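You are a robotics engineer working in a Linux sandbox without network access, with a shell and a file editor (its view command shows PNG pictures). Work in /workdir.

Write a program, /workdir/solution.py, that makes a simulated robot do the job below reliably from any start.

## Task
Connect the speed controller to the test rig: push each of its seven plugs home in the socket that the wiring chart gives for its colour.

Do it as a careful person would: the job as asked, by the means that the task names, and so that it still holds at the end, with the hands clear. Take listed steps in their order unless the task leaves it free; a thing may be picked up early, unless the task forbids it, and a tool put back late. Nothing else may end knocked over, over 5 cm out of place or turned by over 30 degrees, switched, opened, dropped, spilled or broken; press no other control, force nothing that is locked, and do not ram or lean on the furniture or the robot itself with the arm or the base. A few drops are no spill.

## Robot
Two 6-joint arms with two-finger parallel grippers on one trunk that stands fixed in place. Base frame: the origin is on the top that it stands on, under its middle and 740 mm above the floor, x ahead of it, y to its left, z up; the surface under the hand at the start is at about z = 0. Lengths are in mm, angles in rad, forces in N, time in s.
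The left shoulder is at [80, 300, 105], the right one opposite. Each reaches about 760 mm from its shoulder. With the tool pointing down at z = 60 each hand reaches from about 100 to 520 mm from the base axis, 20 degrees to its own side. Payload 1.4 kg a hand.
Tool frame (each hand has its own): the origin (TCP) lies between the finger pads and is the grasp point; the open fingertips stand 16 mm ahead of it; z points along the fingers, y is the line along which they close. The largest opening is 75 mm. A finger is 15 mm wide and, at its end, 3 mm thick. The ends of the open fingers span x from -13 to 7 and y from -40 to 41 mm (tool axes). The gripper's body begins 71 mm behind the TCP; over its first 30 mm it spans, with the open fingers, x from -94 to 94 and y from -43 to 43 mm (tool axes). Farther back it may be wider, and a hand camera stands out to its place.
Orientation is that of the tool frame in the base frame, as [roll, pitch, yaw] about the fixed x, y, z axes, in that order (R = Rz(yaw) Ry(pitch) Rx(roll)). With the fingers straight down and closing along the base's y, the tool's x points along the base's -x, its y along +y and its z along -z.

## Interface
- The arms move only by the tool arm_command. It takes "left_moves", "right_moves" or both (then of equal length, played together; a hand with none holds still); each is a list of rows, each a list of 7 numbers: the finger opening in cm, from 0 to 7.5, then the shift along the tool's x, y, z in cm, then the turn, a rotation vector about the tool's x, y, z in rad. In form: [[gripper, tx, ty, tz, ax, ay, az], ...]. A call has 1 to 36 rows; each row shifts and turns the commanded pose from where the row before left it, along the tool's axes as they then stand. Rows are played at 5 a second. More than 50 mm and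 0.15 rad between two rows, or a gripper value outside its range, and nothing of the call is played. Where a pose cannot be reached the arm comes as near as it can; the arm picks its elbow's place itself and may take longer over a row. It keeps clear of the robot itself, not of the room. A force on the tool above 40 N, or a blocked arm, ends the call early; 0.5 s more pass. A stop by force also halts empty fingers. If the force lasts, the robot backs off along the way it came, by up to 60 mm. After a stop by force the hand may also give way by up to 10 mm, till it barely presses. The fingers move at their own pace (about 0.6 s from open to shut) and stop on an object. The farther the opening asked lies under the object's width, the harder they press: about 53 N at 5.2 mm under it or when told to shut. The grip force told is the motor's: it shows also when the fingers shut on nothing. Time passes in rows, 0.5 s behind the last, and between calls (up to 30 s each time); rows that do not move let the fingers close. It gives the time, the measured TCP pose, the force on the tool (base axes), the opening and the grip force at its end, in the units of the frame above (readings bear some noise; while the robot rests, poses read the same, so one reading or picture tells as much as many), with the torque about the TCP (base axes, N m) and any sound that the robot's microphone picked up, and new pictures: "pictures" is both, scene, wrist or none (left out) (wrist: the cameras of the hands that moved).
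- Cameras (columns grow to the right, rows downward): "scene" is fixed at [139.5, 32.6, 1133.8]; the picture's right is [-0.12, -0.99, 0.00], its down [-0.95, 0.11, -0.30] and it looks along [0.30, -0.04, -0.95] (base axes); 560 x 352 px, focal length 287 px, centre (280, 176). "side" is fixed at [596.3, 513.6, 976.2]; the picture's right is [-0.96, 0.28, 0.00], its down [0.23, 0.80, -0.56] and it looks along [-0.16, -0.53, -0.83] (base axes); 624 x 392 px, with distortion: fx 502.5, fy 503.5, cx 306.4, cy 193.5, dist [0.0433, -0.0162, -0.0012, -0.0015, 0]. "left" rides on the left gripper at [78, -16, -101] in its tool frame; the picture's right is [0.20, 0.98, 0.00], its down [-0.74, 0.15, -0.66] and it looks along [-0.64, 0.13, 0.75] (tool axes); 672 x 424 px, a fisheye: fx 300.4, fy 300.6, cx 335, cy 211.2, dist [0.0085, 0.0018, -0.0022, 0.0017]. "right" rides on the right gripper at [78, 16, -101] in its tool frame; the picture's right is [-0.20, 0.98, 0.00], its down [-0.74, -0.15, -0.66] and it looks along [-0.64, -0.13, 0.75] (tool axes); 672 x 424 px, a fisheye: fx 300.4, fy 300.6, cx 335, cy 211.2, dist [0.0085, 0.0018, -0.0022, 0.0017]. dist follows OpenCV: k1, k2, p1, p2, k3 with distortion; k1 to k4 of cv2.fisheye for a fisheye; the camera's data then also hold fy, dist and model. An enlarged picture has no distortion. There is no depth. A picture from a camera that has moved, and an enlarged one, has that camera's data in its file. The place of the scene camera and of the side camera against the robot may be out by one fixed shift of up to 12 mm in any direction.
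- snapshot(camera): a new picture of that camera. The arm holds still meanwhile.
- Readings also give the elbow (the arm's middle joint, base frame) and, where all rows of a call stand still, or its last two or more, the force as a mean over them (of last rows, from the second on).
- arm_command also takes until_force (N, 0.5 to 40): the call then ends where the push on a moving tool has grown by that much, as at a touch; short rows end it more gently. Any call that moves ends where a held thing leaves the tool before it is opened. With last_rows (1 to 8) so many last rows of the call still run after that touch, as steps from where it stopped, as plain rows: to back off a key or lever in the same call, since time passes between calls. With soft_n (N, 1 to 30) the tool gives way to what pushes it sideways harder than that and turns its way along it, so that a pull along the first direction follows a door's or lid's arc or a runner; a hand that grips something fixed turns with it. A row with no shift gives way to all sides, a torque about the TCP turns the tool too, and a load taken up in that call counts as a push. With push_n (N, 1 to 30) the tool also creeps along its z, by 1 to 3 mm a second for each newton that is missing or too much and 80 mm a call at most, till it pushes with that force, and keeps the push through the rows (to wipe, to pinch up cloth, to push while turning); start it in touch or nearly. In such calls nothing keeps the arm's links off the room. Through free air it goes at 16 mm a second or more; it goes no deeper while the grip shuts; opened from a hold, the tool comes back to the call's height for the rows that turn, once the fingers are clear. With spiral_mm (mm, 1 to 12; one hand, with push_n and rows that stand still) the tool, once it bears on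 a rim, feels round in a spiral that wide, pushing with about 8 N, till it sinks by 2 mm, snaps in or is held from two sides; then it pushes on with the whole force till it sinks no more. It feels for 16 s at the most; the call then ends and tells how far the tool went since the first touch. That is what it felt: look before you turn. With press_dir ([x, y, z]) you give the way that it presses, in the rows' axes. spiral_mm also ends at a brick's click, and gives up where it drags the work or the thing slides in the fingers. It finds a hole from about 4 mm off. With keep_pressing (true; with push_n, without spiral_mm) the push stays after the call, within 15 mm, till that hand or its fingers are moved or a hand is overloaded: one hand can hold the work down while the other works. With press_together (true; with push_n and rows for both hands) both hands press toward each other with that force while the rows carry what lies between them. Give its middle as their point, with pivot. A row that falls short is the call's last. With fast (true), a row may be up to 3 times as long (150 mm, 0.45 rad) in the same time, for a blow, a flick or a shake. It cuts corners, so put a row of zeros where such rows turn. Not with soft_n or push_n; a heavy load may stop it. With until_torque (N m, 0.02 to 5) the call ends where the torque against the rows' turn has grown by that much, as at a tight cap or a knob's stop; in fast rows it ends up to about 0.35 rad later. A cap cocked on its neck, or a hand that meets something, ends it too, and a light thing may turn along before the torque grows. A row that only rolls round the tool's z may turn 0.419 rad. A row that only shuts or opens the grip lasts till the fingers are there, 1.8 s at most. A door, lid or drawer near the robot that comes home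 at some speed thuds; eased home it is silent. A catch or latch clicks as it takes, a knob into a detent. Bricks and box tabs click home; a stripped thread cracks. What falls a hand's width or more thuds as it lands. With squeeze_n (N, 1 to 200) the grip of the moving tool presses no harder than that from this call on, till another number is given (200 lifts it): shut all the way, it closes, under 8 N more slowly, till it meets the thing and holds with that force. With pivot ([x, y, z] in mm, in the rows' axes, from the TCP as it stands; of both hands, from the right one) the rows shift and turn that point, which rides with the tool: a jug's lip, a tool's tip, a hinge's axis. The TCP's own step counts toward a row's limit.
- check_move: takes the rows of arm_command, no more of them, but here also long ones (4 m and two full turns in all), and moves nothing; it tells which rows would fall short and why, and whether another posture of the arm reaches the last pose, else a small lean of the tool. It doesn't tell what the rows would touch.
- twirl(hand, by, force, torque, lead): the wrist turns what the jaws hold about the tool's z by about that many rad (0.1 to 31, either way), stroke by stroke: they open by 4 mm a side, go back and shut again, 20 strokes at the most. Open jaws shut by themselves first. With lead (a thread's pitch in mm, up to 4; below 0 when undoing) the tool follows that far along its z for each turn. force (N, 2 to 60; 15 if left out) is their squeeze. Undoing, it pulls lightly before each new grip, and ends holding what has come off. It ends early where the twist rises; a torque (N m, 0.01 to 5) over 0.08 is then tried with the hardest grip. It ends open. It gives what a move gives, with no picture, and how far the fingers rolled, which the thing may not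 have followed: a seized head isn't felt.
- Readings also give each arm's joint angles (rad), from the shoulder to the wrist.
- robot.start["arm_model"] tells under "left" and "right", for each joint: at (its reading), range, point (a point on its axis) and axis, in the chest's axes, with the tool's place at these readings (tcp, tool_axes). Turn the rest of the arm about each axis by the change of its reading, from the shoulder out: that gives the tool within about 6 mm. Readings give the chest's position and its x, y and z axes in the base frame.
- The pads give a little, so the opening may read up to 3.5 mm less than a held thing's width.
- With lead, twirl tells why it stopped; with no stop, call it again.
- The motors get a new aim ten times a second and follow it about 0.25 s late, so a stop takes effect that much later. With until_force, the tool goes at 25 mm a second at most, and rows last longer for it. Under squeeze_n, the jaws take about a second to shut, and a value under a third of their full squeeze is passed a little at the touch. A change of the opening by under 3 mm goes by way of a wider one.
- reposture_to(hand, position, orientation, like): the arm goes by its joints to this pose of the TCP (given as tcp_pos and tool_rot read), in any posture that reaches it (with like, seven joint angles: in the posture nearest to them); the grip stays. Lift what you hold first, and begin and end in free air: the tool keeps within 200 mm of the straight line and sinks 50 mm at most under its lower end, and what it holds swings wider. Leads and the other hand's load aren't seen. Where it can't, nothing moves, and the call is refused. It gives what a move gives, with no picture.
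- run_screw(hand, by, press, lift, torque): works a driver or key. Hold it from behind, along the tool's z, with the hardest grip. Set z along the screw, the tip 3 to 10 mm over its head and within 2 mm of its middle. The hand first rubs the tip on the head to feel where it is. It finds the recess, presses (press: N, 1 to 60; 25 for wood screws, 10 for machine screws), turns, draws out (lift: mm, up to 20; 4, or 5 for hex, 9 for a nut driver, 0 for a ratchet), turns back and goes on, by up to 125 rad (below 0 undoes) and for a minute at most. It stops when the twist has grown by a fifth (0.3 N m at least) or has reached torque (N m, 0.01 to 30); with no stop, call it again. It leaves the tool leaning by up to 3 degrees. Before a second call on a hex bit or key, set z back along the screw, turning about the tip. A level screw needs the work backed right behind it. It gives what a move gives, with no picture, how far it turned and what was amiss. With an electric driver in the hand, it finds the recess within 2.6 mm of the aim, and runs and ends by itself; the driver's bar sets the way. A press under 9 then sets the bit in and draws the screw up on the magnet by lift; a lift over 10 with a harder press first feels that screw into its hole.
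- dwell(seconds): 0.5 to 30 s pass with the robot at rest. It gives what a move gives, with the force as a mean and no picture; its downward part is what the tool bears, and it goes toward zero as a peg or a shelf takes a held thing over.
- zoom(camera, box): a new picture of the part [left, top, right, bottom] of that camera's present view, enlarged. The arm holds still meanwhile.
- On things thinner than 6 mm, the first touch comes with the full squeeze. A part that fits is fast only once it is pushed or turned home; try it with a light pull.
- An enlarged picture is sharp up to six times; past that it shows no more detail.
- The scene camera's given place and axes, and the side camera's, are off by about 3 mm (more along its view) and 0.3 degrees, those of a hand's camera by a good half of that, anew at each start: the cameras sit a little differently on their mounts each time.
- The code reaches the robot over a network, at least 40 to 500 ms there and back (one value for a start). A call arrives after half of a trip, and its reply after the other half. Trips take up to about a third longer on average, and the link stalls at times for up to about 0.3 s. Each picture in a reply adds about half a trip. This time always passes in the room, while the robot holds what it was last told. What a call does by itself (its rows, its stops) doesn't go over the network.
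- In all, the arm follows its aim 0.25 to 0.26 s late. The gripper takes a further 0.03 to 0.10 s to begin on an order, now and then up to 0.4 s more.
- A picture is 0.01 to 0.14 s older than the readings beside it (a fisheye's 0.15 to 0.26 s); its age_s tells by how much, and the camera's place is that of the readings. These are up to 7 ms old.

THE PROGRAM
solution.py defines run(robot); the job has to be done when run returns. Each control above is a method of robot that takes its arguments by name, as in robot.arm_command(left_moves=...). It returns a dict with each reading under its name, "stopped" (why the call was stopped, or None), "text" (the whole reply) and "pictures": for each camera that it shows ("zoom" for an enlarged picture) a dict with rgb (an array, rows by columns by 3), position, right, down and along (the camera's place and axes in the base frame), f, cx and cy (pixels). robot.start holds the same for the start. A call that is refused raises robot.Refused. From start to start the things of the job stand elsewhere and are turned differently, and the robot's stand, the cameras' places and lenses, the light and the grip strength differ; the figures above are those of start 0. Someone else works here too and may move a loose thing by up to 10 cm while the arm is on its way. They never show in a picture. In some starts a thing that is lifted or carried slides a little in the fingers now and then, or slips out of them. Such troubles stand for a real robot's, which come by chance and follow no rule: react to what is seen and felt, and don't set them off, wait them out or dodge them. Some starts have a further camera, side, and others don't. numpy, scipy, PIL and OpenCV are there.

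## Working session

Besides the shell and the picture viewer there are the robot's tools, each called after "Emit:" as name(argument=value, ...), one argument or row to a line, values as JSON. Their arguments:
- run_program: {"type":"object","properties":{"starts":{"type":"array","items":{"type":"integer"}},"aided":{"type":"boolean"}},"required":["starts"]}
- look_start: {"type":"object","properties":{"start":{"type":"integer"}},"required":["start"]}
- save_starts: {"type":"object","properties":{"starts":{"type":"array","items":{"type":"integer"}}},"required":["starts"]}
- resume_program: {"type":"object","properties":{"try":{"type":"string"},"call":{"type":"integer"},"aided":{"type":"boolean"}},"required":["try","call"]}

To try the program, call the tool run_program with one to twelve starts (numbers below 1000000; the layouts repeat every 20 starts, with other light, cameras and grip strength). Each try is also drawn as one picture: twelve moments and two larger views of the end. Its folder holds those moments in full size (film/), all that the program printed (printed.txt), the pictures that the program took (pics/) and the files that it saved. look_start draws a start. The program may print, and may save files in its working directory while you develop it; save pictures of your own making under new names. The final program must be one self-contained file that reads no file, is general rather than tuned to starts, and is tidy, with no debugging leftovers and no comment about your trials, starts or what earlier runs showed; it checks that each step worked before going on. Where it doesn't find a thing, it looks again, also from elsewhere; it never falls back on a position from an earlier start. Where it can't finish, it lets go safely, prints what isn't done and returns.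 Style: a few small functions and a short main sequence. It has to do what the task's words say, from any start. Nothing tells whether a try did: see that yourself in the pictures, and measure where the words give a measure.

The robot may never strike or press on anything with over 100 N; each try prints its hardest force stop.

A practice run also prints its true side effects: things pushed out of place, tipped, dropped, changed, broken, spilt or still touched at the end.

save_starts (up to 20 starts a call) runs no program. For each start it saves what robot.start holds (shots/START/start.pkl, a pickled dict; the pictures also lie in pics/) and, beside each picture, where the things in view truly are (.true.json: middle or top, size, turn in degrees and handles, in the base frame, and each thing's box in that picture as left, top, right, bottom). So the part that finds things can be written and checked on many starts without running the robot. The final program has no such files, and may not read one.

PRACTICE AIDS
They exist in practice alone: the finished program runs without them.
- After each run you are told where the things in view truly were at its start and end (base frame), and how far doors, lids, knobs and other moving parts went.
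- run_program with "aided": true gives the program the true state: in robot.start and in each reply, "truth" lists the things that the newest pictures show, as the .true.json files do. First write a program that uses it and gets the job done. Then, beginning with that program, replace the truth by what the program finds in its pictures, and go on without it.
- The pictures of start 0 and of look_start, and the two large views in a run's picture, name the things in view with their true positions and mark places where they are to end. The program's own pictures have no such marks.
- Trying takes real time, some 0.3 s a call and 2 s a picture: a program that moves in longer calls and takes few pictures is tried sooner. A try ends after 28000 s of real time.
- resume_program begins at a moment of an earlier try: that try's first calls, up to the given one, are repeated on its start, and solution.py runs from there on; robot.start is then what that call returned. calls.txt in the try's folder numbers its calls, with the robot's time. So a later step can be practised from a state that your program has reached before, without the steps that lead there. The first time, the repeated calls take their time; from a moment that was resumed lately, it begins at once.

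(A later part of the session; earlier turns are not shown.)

View /workdir/v/b.png

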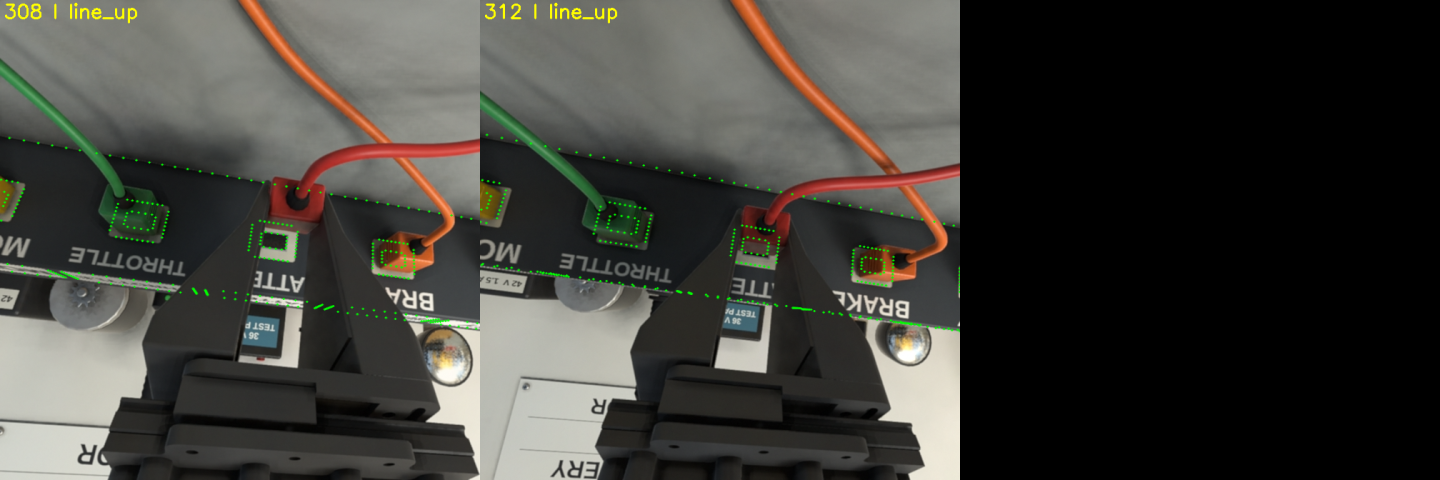

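```bash
cd /workdir && ls && wc -l src/* && cat build.sh && cat src/a_head.py src/b_vision.py
```

```text
__pycache__
build.sh
dv.py
ed.py
exp1.py
exp2.py
fitgeo.py
fitplug.py
geo.pkl
kin.py
lib.py
mont.py
obs.pkl
pics
runs
shots
solution.py
src
start0
t1.py
t_bad.py
t_cal.py
t_chart.py
t_det.py
t_elbow.py
t_elbow2.py
t_elbow3.py
t_hand.py
t_home.py
t_hue.py
t_lay.py
t_one.py
t_plug.py
t_plug2.py
t_reach.py
t_rig.py
t_sc.py
t_wall.py
t_white.py
v
vt.py
  104 src/a_head.py
  255 src/b_vision.py
  144 src/c_plugs.py
   65 src/c_read.py
   48 src/collect.py
  194 src/d_arm.py
  126 src/e_plan.py
  327 src/f_steps.py
   47 src/z_dev.py
 1310 total
#!/bin/sh
# build.sh dev|final
cd /workdir
if [ "$1" = final ]; then cat src/[a-y]_*.py | grep -v '# dev$' > solution.py; else cat src/[a-y]_*.py src/z_dev.py > solution.py; fi
python -m pyflakes solution.py 2>/dev/null || python -m py_compile solution.py
"""Plug the speed controller's seven leads into the test rig, as the wiring chart says.

Everything is measured with the hand cameras.  Lengths are mm, forces N, poses 4x4 matrices.
Bench frame: origin on the bench under the middle socket, x into the rig, y left, z up.
Plug frame: origin in the middle of the body, x toward the nose, y across its wide side.
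"""
import contextlib
import functools
import itertools

import cv2
import numpy as np
from scipy.spatial.transform import Rotation

# The rig: a row of framed sockets in its front face, and a label on top over each.
SOCKET_Y = 75.0 * np.arange(-3, 4)
SOCKET_Z = 38.0
FRAME_HALF, HOLE_HALF = (13.6, 11.15), (7.6, 4.6)
RIG_TOP, RIG_FOOT, RIG_HALF, RIG_DEPTH = 70.0, 1.3, 270.0, 45.0
LABEL_HALF, LABEL_X = 34.15, (4.9, 31.9)
CHART_GUESS = (250, 0, 330)  # on the wall behind the rig
SIDE_WALL = -500.0

# A plug: body and nose as rounded boxes (middle, half sizes, edge radius).
BODY = (np.zeros(3), np.array([13.0, 10.5, 8.0]), 1.5)
NOSE = (np.array([18.0, 0.0, 0.0]), np.array([7.0, 7.25, 4.4]), 1.5)
RELIEF = (np.array([-17.0, 0.0, 0.0]), np.array([4.0, 3.5, 3.5]), 0.0)
BODY_FRONT, NOSE_TIP, SLEEVE_RADIUS = 13.0, 25.0, 4.5
HUES = {"red": 1.0, "orange": 20.0, "yellow": 46.0, "green": 133.0, "blue": 223.0, "purple": 269.0}
SATURATIONS = {"red": 0.76, "orange": 0.8, "yellow": 0.84, "green": 0.56, "blue": 0.68, "purple": 0.56}
COLOURS = (*HUES, "white")

# The hand, in the tool frame.  A finger's y counts outward from its pad.
FINGER = np.array([[7, 0, 16], [7, 2, 16], [-5, 0, 16], [-5, 2, 16], [7, 7, -17], [-27, 0, -7],
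                   [-27, 6, -7], [7, 15, -35], [7, 23, -52], [7, 23, -68], [7, 0, -68],
                   [-49, 0, -30], [-49, 13, -30], [-90, 0, -50], [-90, 23, -52]], float)
FINGER_END = np.array([[x, y, 0] for x in (0, -12) for y in (-1, 1)]  # from the tip's corner
                      + [[x, y, -9] for x in (0, -20) for y in (-1, 2.2)], float)
PALM = np.array(list(itertools.product((-94, 12), (-43, 43), (-101, -61))), float)
JOINT_STIFFNESS = np.array([80.0, 80.0, 80.0, 10.0, 10.0, 10.0])  # N m / rad
LEAN_LIMIT = -0.7  # rad; an upper arm that leans back farther swings its elbow into the side wall
JOINT_SLACK = np.array([3.0, 4.0, 3.0, 4.0, 4.0, 4.0]) * 1e-3  # rad that friction holds back

# Handling.
HOVER, CARRY_Z, TRAVEL_Z = 45.0, 62.0, 125.0
GAP_HELD = (18.5, 21.0)
HOME_GAP = 2.0  # a plug that stands out farther is not home
LEAD_ROOM = 40.0
MOST_STEPS = 30
SNAG_FORCE, PULL_FORCE, PUSH_FORCES = 10.0, 4.0, (15.0, 18.0, 21.0)


class Setback(Exception):
    """A step did not work out."""


# ---------------------------------------------------------------- poses

def pose(shift=(0, 0, 0), turn=(0, 0, 0)):
    out = np.eye(4)
    out[:3, :3] = Rotation.from_rotvec(np.array(turn, float)).as_matrix()
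    out[:3, 3] = shift
    return out


def twist(matrix):
    """The shift and the rotation vector of a pose, as six numbers."""
    return np.r_[matrix[:3, 3], Rotation.from_matrix(matrix[:3, :3]).as_rotvec()]


def inv(matrix):
    return np.linalg.inv(matrix)


def adjoint(matrix):
    """Turns a small motion given in a frame into the same motion given in that frame's parent."""
    turn = matrix[:3, :3]
    return np.block([[turn, np.cross(matrix[:3, 3], turn.T).T], [np.zeros((3, 3)), turn]])


def apply(matrix, points):
    return np.asarray(points, float) @ matrix[:3, :3].T + matrix[:3, 3]


def unit(vectors):
    return vectors / (np.linalg.norm(vectors, axis=-1, keepdims=True) + 1e-12)


def level(position, yaw=0.0):
    """A level frame at a position, turned by yaw degrees."""
    return pose(position, (0, 0, np.radians(yaw)))


def hand_pose(position, yaw, tilt, roll=0.0):
    """The tool pointing down, then tilted forward by tilt degrees toward the heading yaw."""
    return (level(position, yaw) @ pose(turn=(np.radians(roll), 0, 0))
            @ pose(turn=(0, np.pi - np.radians(tilt), 0)))


def heading(matrix):
    return np.degrees(np.arctan2(matrix[1, 0], matrix[0, 0]))


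GRIP = hand_pose((-11, 0, 11.5), 0, 30)  # the tool in the plug frame

# ---------------------------------------------------------------- pictures and model fitting

def hand_parts(gap):
    """Point sets whose convex hulls cover the two fingers and the palm."""
    finger = FINGER + [0, gap / 2, 0]
    return [finger, finger * [1, -1, 1], PALM]


def paint(canvas, pixels, value):
    """Fill the convex hull of some points of a picture."""
    cv2.fillConvexPoly(canvas, cv2.convexHull((8 * pixels).astype(np.int32)), value, shift=3)


def white_balanced(rgb):
    """The picture without the colour cast that its light, nearly grey parts show."""
    pixels = rgb[::4, ::4].reshape(-1, 3) + 1
    grey = pixels.mean(1, keepdims=True)
    plain = (np.abs(pixels / grey - 1).max(1) < 0.2) & (grey[:, 0] >= np.median(grey))
    return rgb / np.median((pixels / grey)[plain], axis=0) if plain.any() else rgb


class View:
    """An enlarged picture of a hand camera.  Its methods take poses in the camera's frame."""

    def __init__(self, picture, camera, mount, gap):
        self.camera = camera
        self.plugs = []  # dev
        self.rgb = white_balanced(cv2.GaussianBlur(np.asarray(picture["rgb"], np.float32), (0, 0), 0.7))
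        self.grey = self.rgb.mean(axis=2)
        self.f = picture["f"]
        self.centre = np.array([picture["cx"], picture["cy"]]) - 0.5
        self.size = np.array(self.grey.shape[::-1])
        self.hand = np.zeros(self.grey.shape, np.float32)
        for part in hand_parts(gap):
            paint(self.hand, self.pixels(apply(inv(mount), part)), 1.0)
        margin = 2 * int(self.f / 70) + 1
        self.hand = cv2.dilate(self.hand, np.ones((margin, margin)))

    def pixels(self, points):
        return self.centre + self.f * points[..., :2] / np.maximum(points[..., 2:], 5.0)

    def ray(self, pixel):
        return unit(np.r_[(np.asarray(pixel) - self.centre) / self.f, 1.0])

    def shows(self, points, border=3):
        """Which points lie inside the picture."""
        at = self.pixels(points)
        return (points[:, 2] > 20) & (at > border).all(1) & (at < self.size - border).all(1)

    def sample(self, field, pixels, outside=0.0):
        pixels = pixels.astype(np.float32)
        return cv2.remap(field, pixels[..., 0], pixels[..., 1], cv2.INTER_LINEAR,
                         borderValue=(outside,) * 3)

    def flatten(self, field, plane, width, height, scale):
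        """A square-on picture of a patch round a plane's origin: its x right, its y down."""
        x, y = np.meshgrid(np.arange(-width / 2, width / 2, 1 / scale),
                           np.arange(-height / 2, height / 2, 1 / scale))
        return self.sample(field, self.pixels(apply(plane, np.dstack([x, y, 0 * x]))))

    def at_height(self, seen, height):
        """The pose slid along the line of sight to this height over the bench."""
        sight = seen[:3, 3]
        return pose(sight * (height - self.camera[2, 3]) / (self.camera[2, :3] @ sight) - sight) @ seen

    def bench_grey(self):
        """How light the bench in front of the rig is."""
        bench = self.flatten(self.grey * (1 - self.hand), inv(self.camera) @ pose((-110, 0, 0)), 190, 800, 0.2)
        return np.percentile(bench[bench > 0] if bench.any() else self.grey, 60)


def match(view, field, guesses, patches, slack, px_per_mm=1.5):
    """Slide each guess across the picture by up to slack; return the best contrast and its pose.

    patches(pose) gives (corners, weight) in the thing's frame, in the order in which they cover
    each other: where the field should be high or low.
    """
    best = (-np.inf, guesses[0])
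    distance = guesses[0][2, 3]
    scale = min(1.0, px_per_mm * distance / view.f)
    pad = int(slack * view.f / distance * scale) + 1
    small = cv2.resize(field, None, fx=scale, fy=scale, interpolation=cv2.INTER_AREA)
    padded = cv2.copyMakeBorder(small, pad, pad, pad, pad, cv2.BORDER_REPLICATE)
    for guess in guesses:
        points, weights = zip(*patches(guess))
        placed = apply(guess, points)
        at = (view.pixels(placed) + 0.5) * scale - 0.5
        low = np.maximum(at.min((0, 1)), 0).astype(int)
        high = np.minimum(at.max((0, 1)) + 1, small.shape[::-1]).astype(int)
        template = np.zeros(np.maximum(high - low, 1)[::-1], np.float32)
        for corners, depths, weight in zip(at - low, placed[..., 2], weights):
            if depths.min() > 5:
                paint(template, corners, weight)
        lit, unlit = np.maximum(template, 0), np.maximum(-template, 0)
        if (high - low).min() < 4 or not lit.any() or not unlit.any():
            continue
        window = padded[low[1]:high[1] + 2 * pad, low[0]:high[0] + 2 * pad]
        scores = cv2.matchTemplate(window, lit / lit.sum() - unlit / unlit.sum(), cv2.TM_CCORR)
        _, score, _, place = cv2.minMaxLoc(scores)
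        if score > best[0]:
            shift = (np.array(place) - pad) / scale * distance / view.f
            best = (score, pose((*shift, 0)) @ guess)
    return best


def find_edges(view, field, at, normals, reach, contrast):
    """Along each normal, how far off the field falls most steeply, and whether it clearly does.

    In a field of colours the first clear change counts, whichever way it goes.
    """
    steps = np.arange(-np.ceil(reach) - 2, np.ceil(reach) + 2.1, 0.5)
    profile = view.sample(field, at[:, None] + steps[:, None] * normals[:, None])
    fall, steps = profile[:, :-4] - profile[:, 4:], steps[2:-2]
    if fall.ndim == 3:
        fall = np.linalg.norm(fall, axis=2)
        first = (fall > np.maximum(contrast, 0.25 * fall.max(1, keepdims=True))).argmax(1)
        fall *= steps < steps[first, None] + 6
    fall = np.maximum(fall, 0)
    peak = (fall * np.exp(-0.5 * (steps / (1.5 * reach)) ** 2)).argmax(1)
    top = fall[np.arange(len(at)), peak]
    crest = np.maximum(fall - 0.6 * top[:, None], 0) * (np.abs(steps - steps[peak, None]) <= 2.5)
    return (crest * steps).sum(1) / (crest.sum(1) + 1e-9), top > contrast


def fit_edges(view, field, guess, outline, hidden, spread, reaches, contrast, blur_px=0.0):
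    """Refine a pose until the thing's outline lies on falling edges of the field.

    outline(pose) gives points with their tangents and outward directions, spread the guess's
    uncertainty in the thing's frame, reaches the search widths in mm, coarse to fine.
    Returns the pose, the share of the outline that was found, and the information matrix.
    """
    found, share, prior = guess, 0.0, np.diag(1 / np.square(spread))
    information = np.zeros((6, 6))
    for reach in reaches:
        local, tangents, outward = outline(found)
        points, turn = apply(found, local), found[:3, :3]
        keep = view.shows(points) & (view.sample(hidden, view.pixels(points)[None])[0] == 0)
        if keep.sum() < 12:
            return guess, 0.0, information
        local, points, tangents, outward = local[keep], points[keep], tangents[keep], outward[keep]
        at = view.pixels(points)
        normals = unit((view.pixels(points + 0.1 * tangents @ turn.T) - at)[:, ::-1] * [1, -1])
        outside = view.pixels(points + 0.1 * outward @ turn.T) - at
        normals *= np.sign((outside * normals).sum(1, keepdims=True))
        reach_px = max(2.0, reach * view.f / np.median(points[:, 2]))
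        offsets, clear = find_edges(view, field, at, normals, reach_px, contrast)
        depth = points[:, 2:]
        by_shift = view.f / depth * np.c_[normals, -(normals * points[:, :2] / depth).sum(1)] @ turn
        jacobian = np.c_[by_shift, np.cross(local, by_shift)]
        drift, step = twist(inv(guess) @ found), np.zeros(6)
        for width in reach_px * np.array([1.0, 0.5, 0.3, 0.2, 0.2]):
            weights = clear / (1 + ((offsets - jacobian @ step) / width) ** 2) ** 2
            weights /= (0.6 + width) ** 2 * 2
            information = jacobian.T @ (weights[:, None] * jacobian)
            step = np.linalg.solve(information + prior, jacobian.T @ (weights * offsets) - prior @ drift)
        share = np.mean(clear & (np.abs(offsets - jacobian @ step) < 0.4 * reach_px + blur_px))
        found = found @ pose(step[:3], step[3:])
    return found, share, information


# ---------------------------------------------------------------- the rig

def rectangle(middle, first, second):
    """Corners, in order, of a rectangle with the given half sides."""
    return np.array(middle, float) + np.array([[-1, -1], [1, -1], [1, 1], [-1, 1]]) @ [first, second]


def rig_model(taken):
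    """The rig's light and dark patches and its light-to-dark edges, without taken sockets."""
    patches, edges = [], []

    def border(corners, sign, count):
        for start, end in zip(corners, np.roll(corners, -1, 0)):
            outward = sign * unit((start + end) / 2 - corners.mean(0))
            edges.extend((start + t * (end - start), unit(end - start), outward)
                         for t in np.linspace(0.15, 0.85, count))

    for index, y in enumerate(SOCKET_Y):
        label = rectangle((np.mean(LABEL_X), y, RIG_TOP), (np.ptp(LABEL_X) / 2, 0, 0), (0, LABEL_HALF, 0))
        patches += [(rectangle((0, y, 30), (0, 37.5, 0), (0, 0, 24)), -0.25), (label, 0.3)]
        border(label, 1, 8)
        edges += [((0, y + dy, RIG_FOOT), (0, 1, 0), (0, 0, 1)) for dy in np.linspace(-33, 33, 10)]
        if index not in taken:
            for (wide, high), sign in ((FRAME_HALF, 1), (HOLE_HALF, -1)):
                corners = rectangle((0, y, SOCKET_Z), (0, wide, 0), (0, 0, high))
                patches.append((corners, 1.0 * sign))
                border(corners, sign, 8 if sign > 0 else 4)
    return patches, np.array(edges, float).transpose(1, 0, 2)


def fit_rig(view, guess, taken=(), slack=25.0, hidden=None):
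    """The bench frame as a camera sees it, the share of the rig found, and the information."""
    patches, (points, tangents, outward) = rig_model(taken)
    hidden = view.hand if hidden is None else np.maximum(view.hand, hidden)
    sockets = apply(guess, [(0, y, SOCKET_Z) for y in SOCKET_Y])
    middle = view.ray(view.size / 2)
    pivot = pose((0, SOCKET_Y[np.argmax(unit(sockets) @ middle)], SOCKET_Z))
    points = points - pivot[:3, 3]
    found = guess @ pivot
    if slack:
        dark, light = np.percentile(view.grey[hidden == 0], (10, 99))
        field = np.clip(2.5 * (view.grey - dark) / (light - dark) - 1, -1, 1) * (1 - hidden)
        guesses = [found @ pose(found[2, :3] * dz, found[2, :3] * np.radians(turn))
                   for dz in (0, -10, 10) for turn in (0, -2, 2, -4, 4)]
        patches = [(corners - pivot[:3, 3], weight) for corners, weight in patches]
        found = match(view, field.astype(np.float32), guesses, lambda _: patches, slack, 0.8)[1]

    spread = (10, 10, 10, 0.05, 0.05, 0.05) if slack else (4, 4, 4, 0.012, 0.012, 0.012)
    found, share, information = fit_edges(view, view.grey, found, lambda _: (points, tangents, outward),
                                          hidden, spread, (5, 4, 3, 2, 1.2, 0.8, 0.8), 10.0)
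    carry = adjoint(inv(pivot))
    return found @ inv(pivot), share, carry.T @ information @ carry


def socket_rings(view):
    """Rays to all light rings with a dark hole of a socket's proportions."""
    rays = []
    for limit in np.linspace(0.35, 0.7, 4) * np.percentile(view.grey, 99):
        contours, tree = cv2.findContours((view.grey > limit).astype(np.uint8), cv2.RETR_CCOMP,
                                          cv2.CHAIN_APPROX_NONE)
        for contour, (_, _, child, parent) in zip(contours, tree[0] if contours else ()):
            area = cv2.contourArea(contour)
            if parent >= 0 or child < 0 or area < 60 or tree[0][child][0] >= 0:
                continue
            solid = area > 0.88 * cv2.contourArea(cv2.convexHull(contour))
            ray = view.ray(contour[:, 0].mean(0))
            if (solid and 0.1 < cv2.contourArea(contours[child]) / area < 0.5
                    and all(np.linalg.norm(ray - other) > 0.01 for other in rays)):
                rays.append(ray)
    return np.array(rays).reshape(-1, 3)


def search_rig(view, up):
    """Fit the rig with no guess but the way up, from a picture of the whole socket row."""
    rays, tried, fits = socket_rings(view), [], [(None, 0.0, None)]
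    for half, pair, middle in itertools.product((3, 2), itertools.combinations(rays, 2), rays):
        ranges = np.linalg.lstsq(np.transpose(pair), middle, rcond=None)[0]
        if ranges.min() < 0.2:
            continue
        ends = ranges[:, None] * pair
        ends *= np.ptp(SOCKET_Y[:2 * half + 1]) / np.linalg.norm(ends[1] - ends[0])
        left = unit(ends[1] - ends[0])
        left *= np.sign(np.cross(left, up) @ middle)
        ahead = unit(np.cross(left, up))
        row = np.vstack([np.c_[ahead, left, np.cross(ahead, left), ends.mean(0)], (0, 0, 0, 1)])
        for y in SOCKET_Y[half:-half]:
            guess = row @ pose((0, -y, -SOCKET_Z))
            sockets = unit(apply(guess, [(0, y, SOCKET_Z) for y in SOCKET_Y]))
            hits = (np.linalg.norm(sockets[:, None] - rays, axis=2).min(1) < 0.01).sum()
            if hits >= 4 and all(np.linalg.norm(guess[:3, 3] - old) > 30 for old in tried):
                tried.append(guess[:3, 3])
                fits.append(fit_rig(view, guess))
    return max(fits, key=lambda fit: fit[1])
```

```bash
cd /workdir && cat src/c_plugs.py src/c_read.py
```

```text
# ---------------------------------------------------------------- the plugs

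def box_corners(middle, half):
    return np.array(middle, float) + np.array(list(itertools.product((-1, 1), repeat=3))) * half


def colour_fields(view, colour):
    """How much each pixel looks like a plug of this colour (0 to 1), and a field for its edges."""
    hue, saturation, value = cv2.split(cv2.cvtColor(view.rgb, cv2.COLOR_RGB2HSV))
    vivid = saturation * value / (value + 20)
    if colour == "white":
        light = view.grey / view.bench_grey()
        return np.clip((light - 0.9) / 0.45, 0, 1.3) * np.clip((0.35 - vivid) / 0.15, 0, 1), light
    away = {name: 180 - np.abs(180 - np.abs(hue - own)) for name, own in HUES.items()}
    other = np.minimum.reduce([np.full_like(hue, 40)] + [away[name] for name in HUES if name != colour])
    own = np.clip((other - away[colour]) / 8 + 0.5, 0, 1)
    likeness = own * np.clip(2 * vivid / SATURATIONS[colour] - 0.7, 0, 1)
    return likeness, vivid * np.minimum(3 * own * np.clip((vivid - 0.15) / 0.35, 0, 1), 1)


def plug_patches(colour, up, tail_weight=1.0):
    """Where a plug shows its colour and where not.  Only its top tells a white one from the bench."""
    halo = [(box_corners(middle, half + 3.5), -1.0) for middle, half, _ in (BODY, NOSE)]
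    tail = [(box_corners((-17, 0, 0), (3, 2.3, 2.3)), -3 * tail_weight),
            (box_corners((-26, 0, 0), (3, 1.3, 1.3)), 2 * tail_weight)]
    nose, body = ([(box_corners(middle, half - 0.5), float(colour != "white")),
                   (box_corners(middle + up * (half - 0.5), (half - 0.5) * (1 - up)), 1.0)]
                  for middle, half, _ in (NOSE, BODY))
    from_behind, from_ahead = halo + nose + body + tail, halo + tail[::-1] + nose + body
    return lambda seen: from_behind if inv(seen)[0, 3] < -BODY_FRONT else from_ahead


def plug_outline(seen, colour, up):
    """Points, tangents and outward directions round a plug, or round the top of a white one."""
    eye, rows = inv(seen)[:3, 3], []
    for (middle, half, radius), axis in itertools.product((BODY, NOSE), range(3)):
        along, reach = np.eye(3)[axis], half[axis] - radius - 0.5
        for first, second in itertools.product((-1, 1), repeat=2):
            side = first * np.roll(along, 1) + second * np.roll(along, 2)
            edge = middle + side * (half - radius)
            faces_seen, on_top = ((eye - edge) * side > 0).sum(), colour == "white" and side @ up > 0
            if faces_seen == 1 and (colour != "white" or on_top or side[0] < 0):
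                bulge = unit(np.cross(along, eye - edge))
                outward = bulge = bulge * np.sign(bulge @ side)
            elif faces_seen == 2 and on_top:
                bulge, outward = unit(side - 0.5 * up), unit(side - 2 * up)
            else:
                continue
            rows += [(edge + radius * bulge + t * along, along, outward, bulge)
                     for t in np.linspace(-reach, reach, int(1.5 * reach) + 1)]
    points, tangents, outward, bulge = np.array(rows).transpose(1, 0, 2)
    sight, clear = points + 0.9 * bulge - eye, np.ones(len(points), bool)
    for middle, half, _ in (BODY, NOSE, RELIEF):
        near, far = np.sort([(middle - half - eye) / sight, (middle + half - eye) / sight], axis=0)
        clear &= (near.max(1) > far.min(1)) | (near.max(1) > 1) & (colour == "white")
    return points[clear], tangents[clear], outward[clear]


def fit_plug(view, colour, fields, guesses, constrain, spread, hidden):
    """Fit a plug near the best of the guesses, all with the same side up: its pose and a score.

    Poses are in the camera's frame; constrain(pose) puts a rough match where the plug can be.
    """
    up = np.eye(3)[np.argmax(np.abs((view.camera @ guesses[0])[2, :3]))]
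    patches, likeness = plug_patches(colour, up), fields[0] * (1 - hidden)
    guess = constrain(match(view, likeness, guesses, patches, 12)[1])
    spine = np.outer([1, -1], np.arange(14, 23))[..., None] * (1, 0, 0) + 3 * up
    nose, tail = view.sample(view.rgb.max(axis=2) + 255 * hidden, view.pixels(apply(guess, spine)), 255).min(1)
    reversed_guesses = [other for other in guesses if other[:3, 0] @ guess[:3, 0] < -0.8]
    if nose < 0.6 * tail and reversed_guesses:  # the black sleeve belongs at the tail
        guess = constrain(match(view, likeness, reversed_guesses, patches, 12)[1])
    found, share, _ = fit_edges(view, fields[1], guess, lambda at: plug_outline(at, colour, up),
                                hidden, spread, (3, 2.5, 2, 1.5, 1, 0.7, 0.7), 0.06, 0.7)
    return found, share * match(view, likeness, [found], plug_patches(colour, up, 0), 0)[0]


def plug_on_bench(view, colour, least):
    """Where a picture shows this plug lying, in the bench frame, or None if no fit has the least score."""
    fields, seen = colour_fields(view, colour), inv(view.camera)
    above = view.flatten(fields[0] * (1 - view.hand), seen @ pose((-200, 0, 12)), 400, 1120, 0.5)
    blobs = cv2.blur(above, (9, 9)) - cv2.blur(cv2.morphologyEx(above, cv2.MORPH_OPEN, np.ones((18, 18))), (9, 9))
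    best = (least, None)
    for _ in range(5):
        _, strength, _, peak = cv2.minMaxLoc(blobs)
        cv2.circle(blobs, peak, 12, 0, -1)
        for roll, height in ((0, BODY[1][2]), (np.pi / 2, BODY[1][1])):
            if strength < 0.25 or best[0] > 0.7:
                break
            spot = (2 * peak[0] - 400, 2 * peak[1] - 560, height)
            guesses = [seen @ level(spot, yaw) @ pose(turn=(roll, 0, 0)) for yaw in range(0, 360, 12)]
            upright = np.abs((view.camera @ guesses[0])[2, :3])
            found, score = fit_plug(view, colour, fields, guesses, lambda at: view.at_height(at, height),
                                    np.r_[4 - 3 * upright, 0.02 + 0.15 * upright], view.hand)
            score *= 0.85 if roll else 1.0
            if score > best[0] and view.shows(apply(found, box_corners((6, 0, 0), (19, 10, 8)))).all():
                best = (score, view.camera @ found)
    view.score = round(best[0], 2)  # dev
    if best[1] is not None: view.plugs.append((colour, seen @ best[1], False))  # dev
    return best[1]


def rear_outline(seen, front):
    """A plug's edges that fingers don't hide, up to x = front, and the rim of its black sleeve."""
    points, tangents, outward = plug_outline(seen, None, None)
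    free = (np.abs(tangents[:, 1]) > 0.5) | (points[:, 0] < 0) & (tangents[:, 2] > 0.5) & (points[:, 2] < 1)
    free &= points[:, 0] < front
    rim = np.array([(0, np.sin(a), np.cos(a)) for a in np.linspace(-1.3, 1.3, 14)])
    return (np.vstack([points[free], SLEEVE_RADIUS * rim - (BODY_FRONT, 0, 0)]),
            np.vstack([tangents[free], np.cross(rim, (1, 0, 0))]), np.vstack([outward[free], rim]))


def plug_from_behind(view, guess, constrain, spread, front):
    """Fit a plug of any colour by its rear face and sleeve: its pose in the camera's frame, or None."""
    circle = np.array([(0, np.sin(a), np.cos(a)) for a in np.arange(8) * np.pi / 4])
    patches = [(box_corners((-BODY_FRONT, 0, 0), (0, 9.5, 7)), 1.0),
               ((SLEEVE_RADIUS - 0.3) * circle - (BODY_FRONT, 0, 0), -1.0),
               (box_corners((-27, 0, -1), (6, 4, 3.5)), 0.0)]
    light = np.log(view.rgb + 25)
    contrast, rough = match(view, light.max(axis=2), [guess], lambda _: patches, 8, 4)
    found, share, _ = fit_edges(view, cv2.GaussianBlur(light, (0, 0), 0.14 * view.f / guess[2, 3]),
                                constrain(rough), lambda seen: rear_outline(seen, front),
                                0 * view.hand, spread, (2.5, 2, 1.5, 1, 0.8, 0.8), 0.03)
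    view.score = '%.2f/%.2f' % (contrast, share); view.plugs.append(('', found, True))  # dev
    return found if contrast > 0.2 and share > 0.5 else None


def plug_in_hand(view, mount, guess):
    """A held plug's pose in the tool frame, near a guess, or None."""
    found = plug_from_behind(view, inv(mount) @ guess,
                             lambda at: inv(mount) @ pose((0, -(mount @ at)[1, 3], 0)) @ mount @ at,
                             (2, 0.7, 2, 0.02, 0.1, 0.01), NOSE_TIP + 1)
    return None if found is None else mount @ found


def plug_in_socket(view, seat):
    """The pose of a plug that is in this socket, home or not, or None."""
    for out in (0, 8):
        found = plug_from_behind(view, inv(view.camera) @ pose((-out, 0, 0)) @ seat,
                                 lambda at: view.at_height(at, SOCKET_Z), (4, 1, 0.3, 0.01, 0.01, 0.02), 0)
        if found is not None and abs((view.camera @ found)[1, 3] - seat[1, 3]) < 3:
            return view.camera @ found
    return None


# ---------------------------------------------------------------- the wiring chart

def reading_plane(middle, down):
    """A frame on a surface that is read from the robot's side: x to the right, y down the page."""
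    return np.vstack([np.c_[(0, -1, 0), down, np.cross((0, -1, 0), down), middle], (0, 0, 0, 1)])


def label_word(view, y):
    """The word on the label over a socket, cut out as a picture of its ink, or None."""
    plane = inv(view.camera) @ reading_plane((np.mean(LABEL_X), y, RIG_TOP), (-1, 0, 0))
    flat = view.flatten(view.grey, plane, 2 * LABEL_HALF - 3, np.ptp(LABEL_X) - 6, 4)
    ink = np.clip(1 - flat / (np.percentile(flat, 90) + 1), 0, 1)
    marks = ink > 0.6 * ink.max()
    rows, columns = np.flatnonzero(marks.sum(1) > 8), np.flatnonzero(marks.sum(0) > 3)
    if not (len(rows) and len(columns)):
        return None
    return ink[rows[0]:rows[-1] + 1, columns[0]:columns[-1] + 1]


def chart_rows(view):
    """For each coloured swatch on the wall behind the rig, the line of ink to its right."""
    above = functools.partial(view.flatten, plane=inv(view.camera) @ reading_plane(CHART_GUESS, (0, 0, -1)),
                              width=900, height=640, scale=0.8)
    patches = []
    for colour in HUES:
        solid = cv2.erode((above(colour_fields(view, colour)[0]) > 0.6).astype(np.uint8), np.ones((7, 7)))
        _, _, stats, middles = cv2.connectedComponentsWithStats(solid)
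        patches += [(colour, *middle) for stat, middle in zip(stats[1:], middles[1:]) if 70 < stat[4] < 1400]
    columns = [{colour: (x, y) for colour, x, y in patches if abs(x - edge) < 10} for _, edge, _ in patches]
    swatches = max(columns, key=len, default={})
    if len(swatches) < len(HUES):
        return {}
    pitch = np.median(np.diff(sorted(y for _, y in swatches.values())))
    grey = above(view.grey)
    ink = 1 - grey / (cv2.morphologyEx(grey, cv2.MORPH_CLOSE, np.ones((11, 11))) + 1)
    return {colour: cv2.getRectSubPix(ink, (int(12 * pitch), int(1.2 * pitch)), (x + 7 * pitch, y))
            for colour, (x, y) in swatches.items()}


def word_score(line, word):
    """How well the word, at any likely size, matches somewhere along the line."""
    scores = []
    for height in np.geomspace(0.3, 0.62, 25) * len(line):
        small = cv2.resize(word, None, fx=height / len(word), fy=height / len(word), interpolation=cv2.INTER_AREA)
        small = cv2.GaussianBlur(np.pad(small, ((2, 2), (4, 4))), (0, 0), 1.0)
        scores.append(cv2.matchTemplate(cv2.GaussianBlur(line, (0, 0), 0.7), small, cv2.TM_CCOEFF_NORMED).max())
    return max(scores)


def match_words(lines, words):
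    """Each colour's socket number, or None unless every line clearly names its own label.

    White has no swatch that stands out from the paper; it gets the label that is left.
    """
    if not lines or any(word is None for word in words):
        return None
    scores = np.array([[word_score(line, word) for word in words] for line in lines.values()])
    best, ranked = scores.argmax(1), np.sort(scores)
    note('chart', list(lines), best, (100 * ranked[:, -2:].T).round().tolist())  # dev
    left = set(range(len(words))) - set(best)
    if len(left) > 1 or ranked[:, -1].min() < 0.7 or (ranked[:, -1] - ranked[:, -2]).min() < 0.05:
        return None
    return {**dict(zip(lines, map(int, best))), "white": left.pop()}
```

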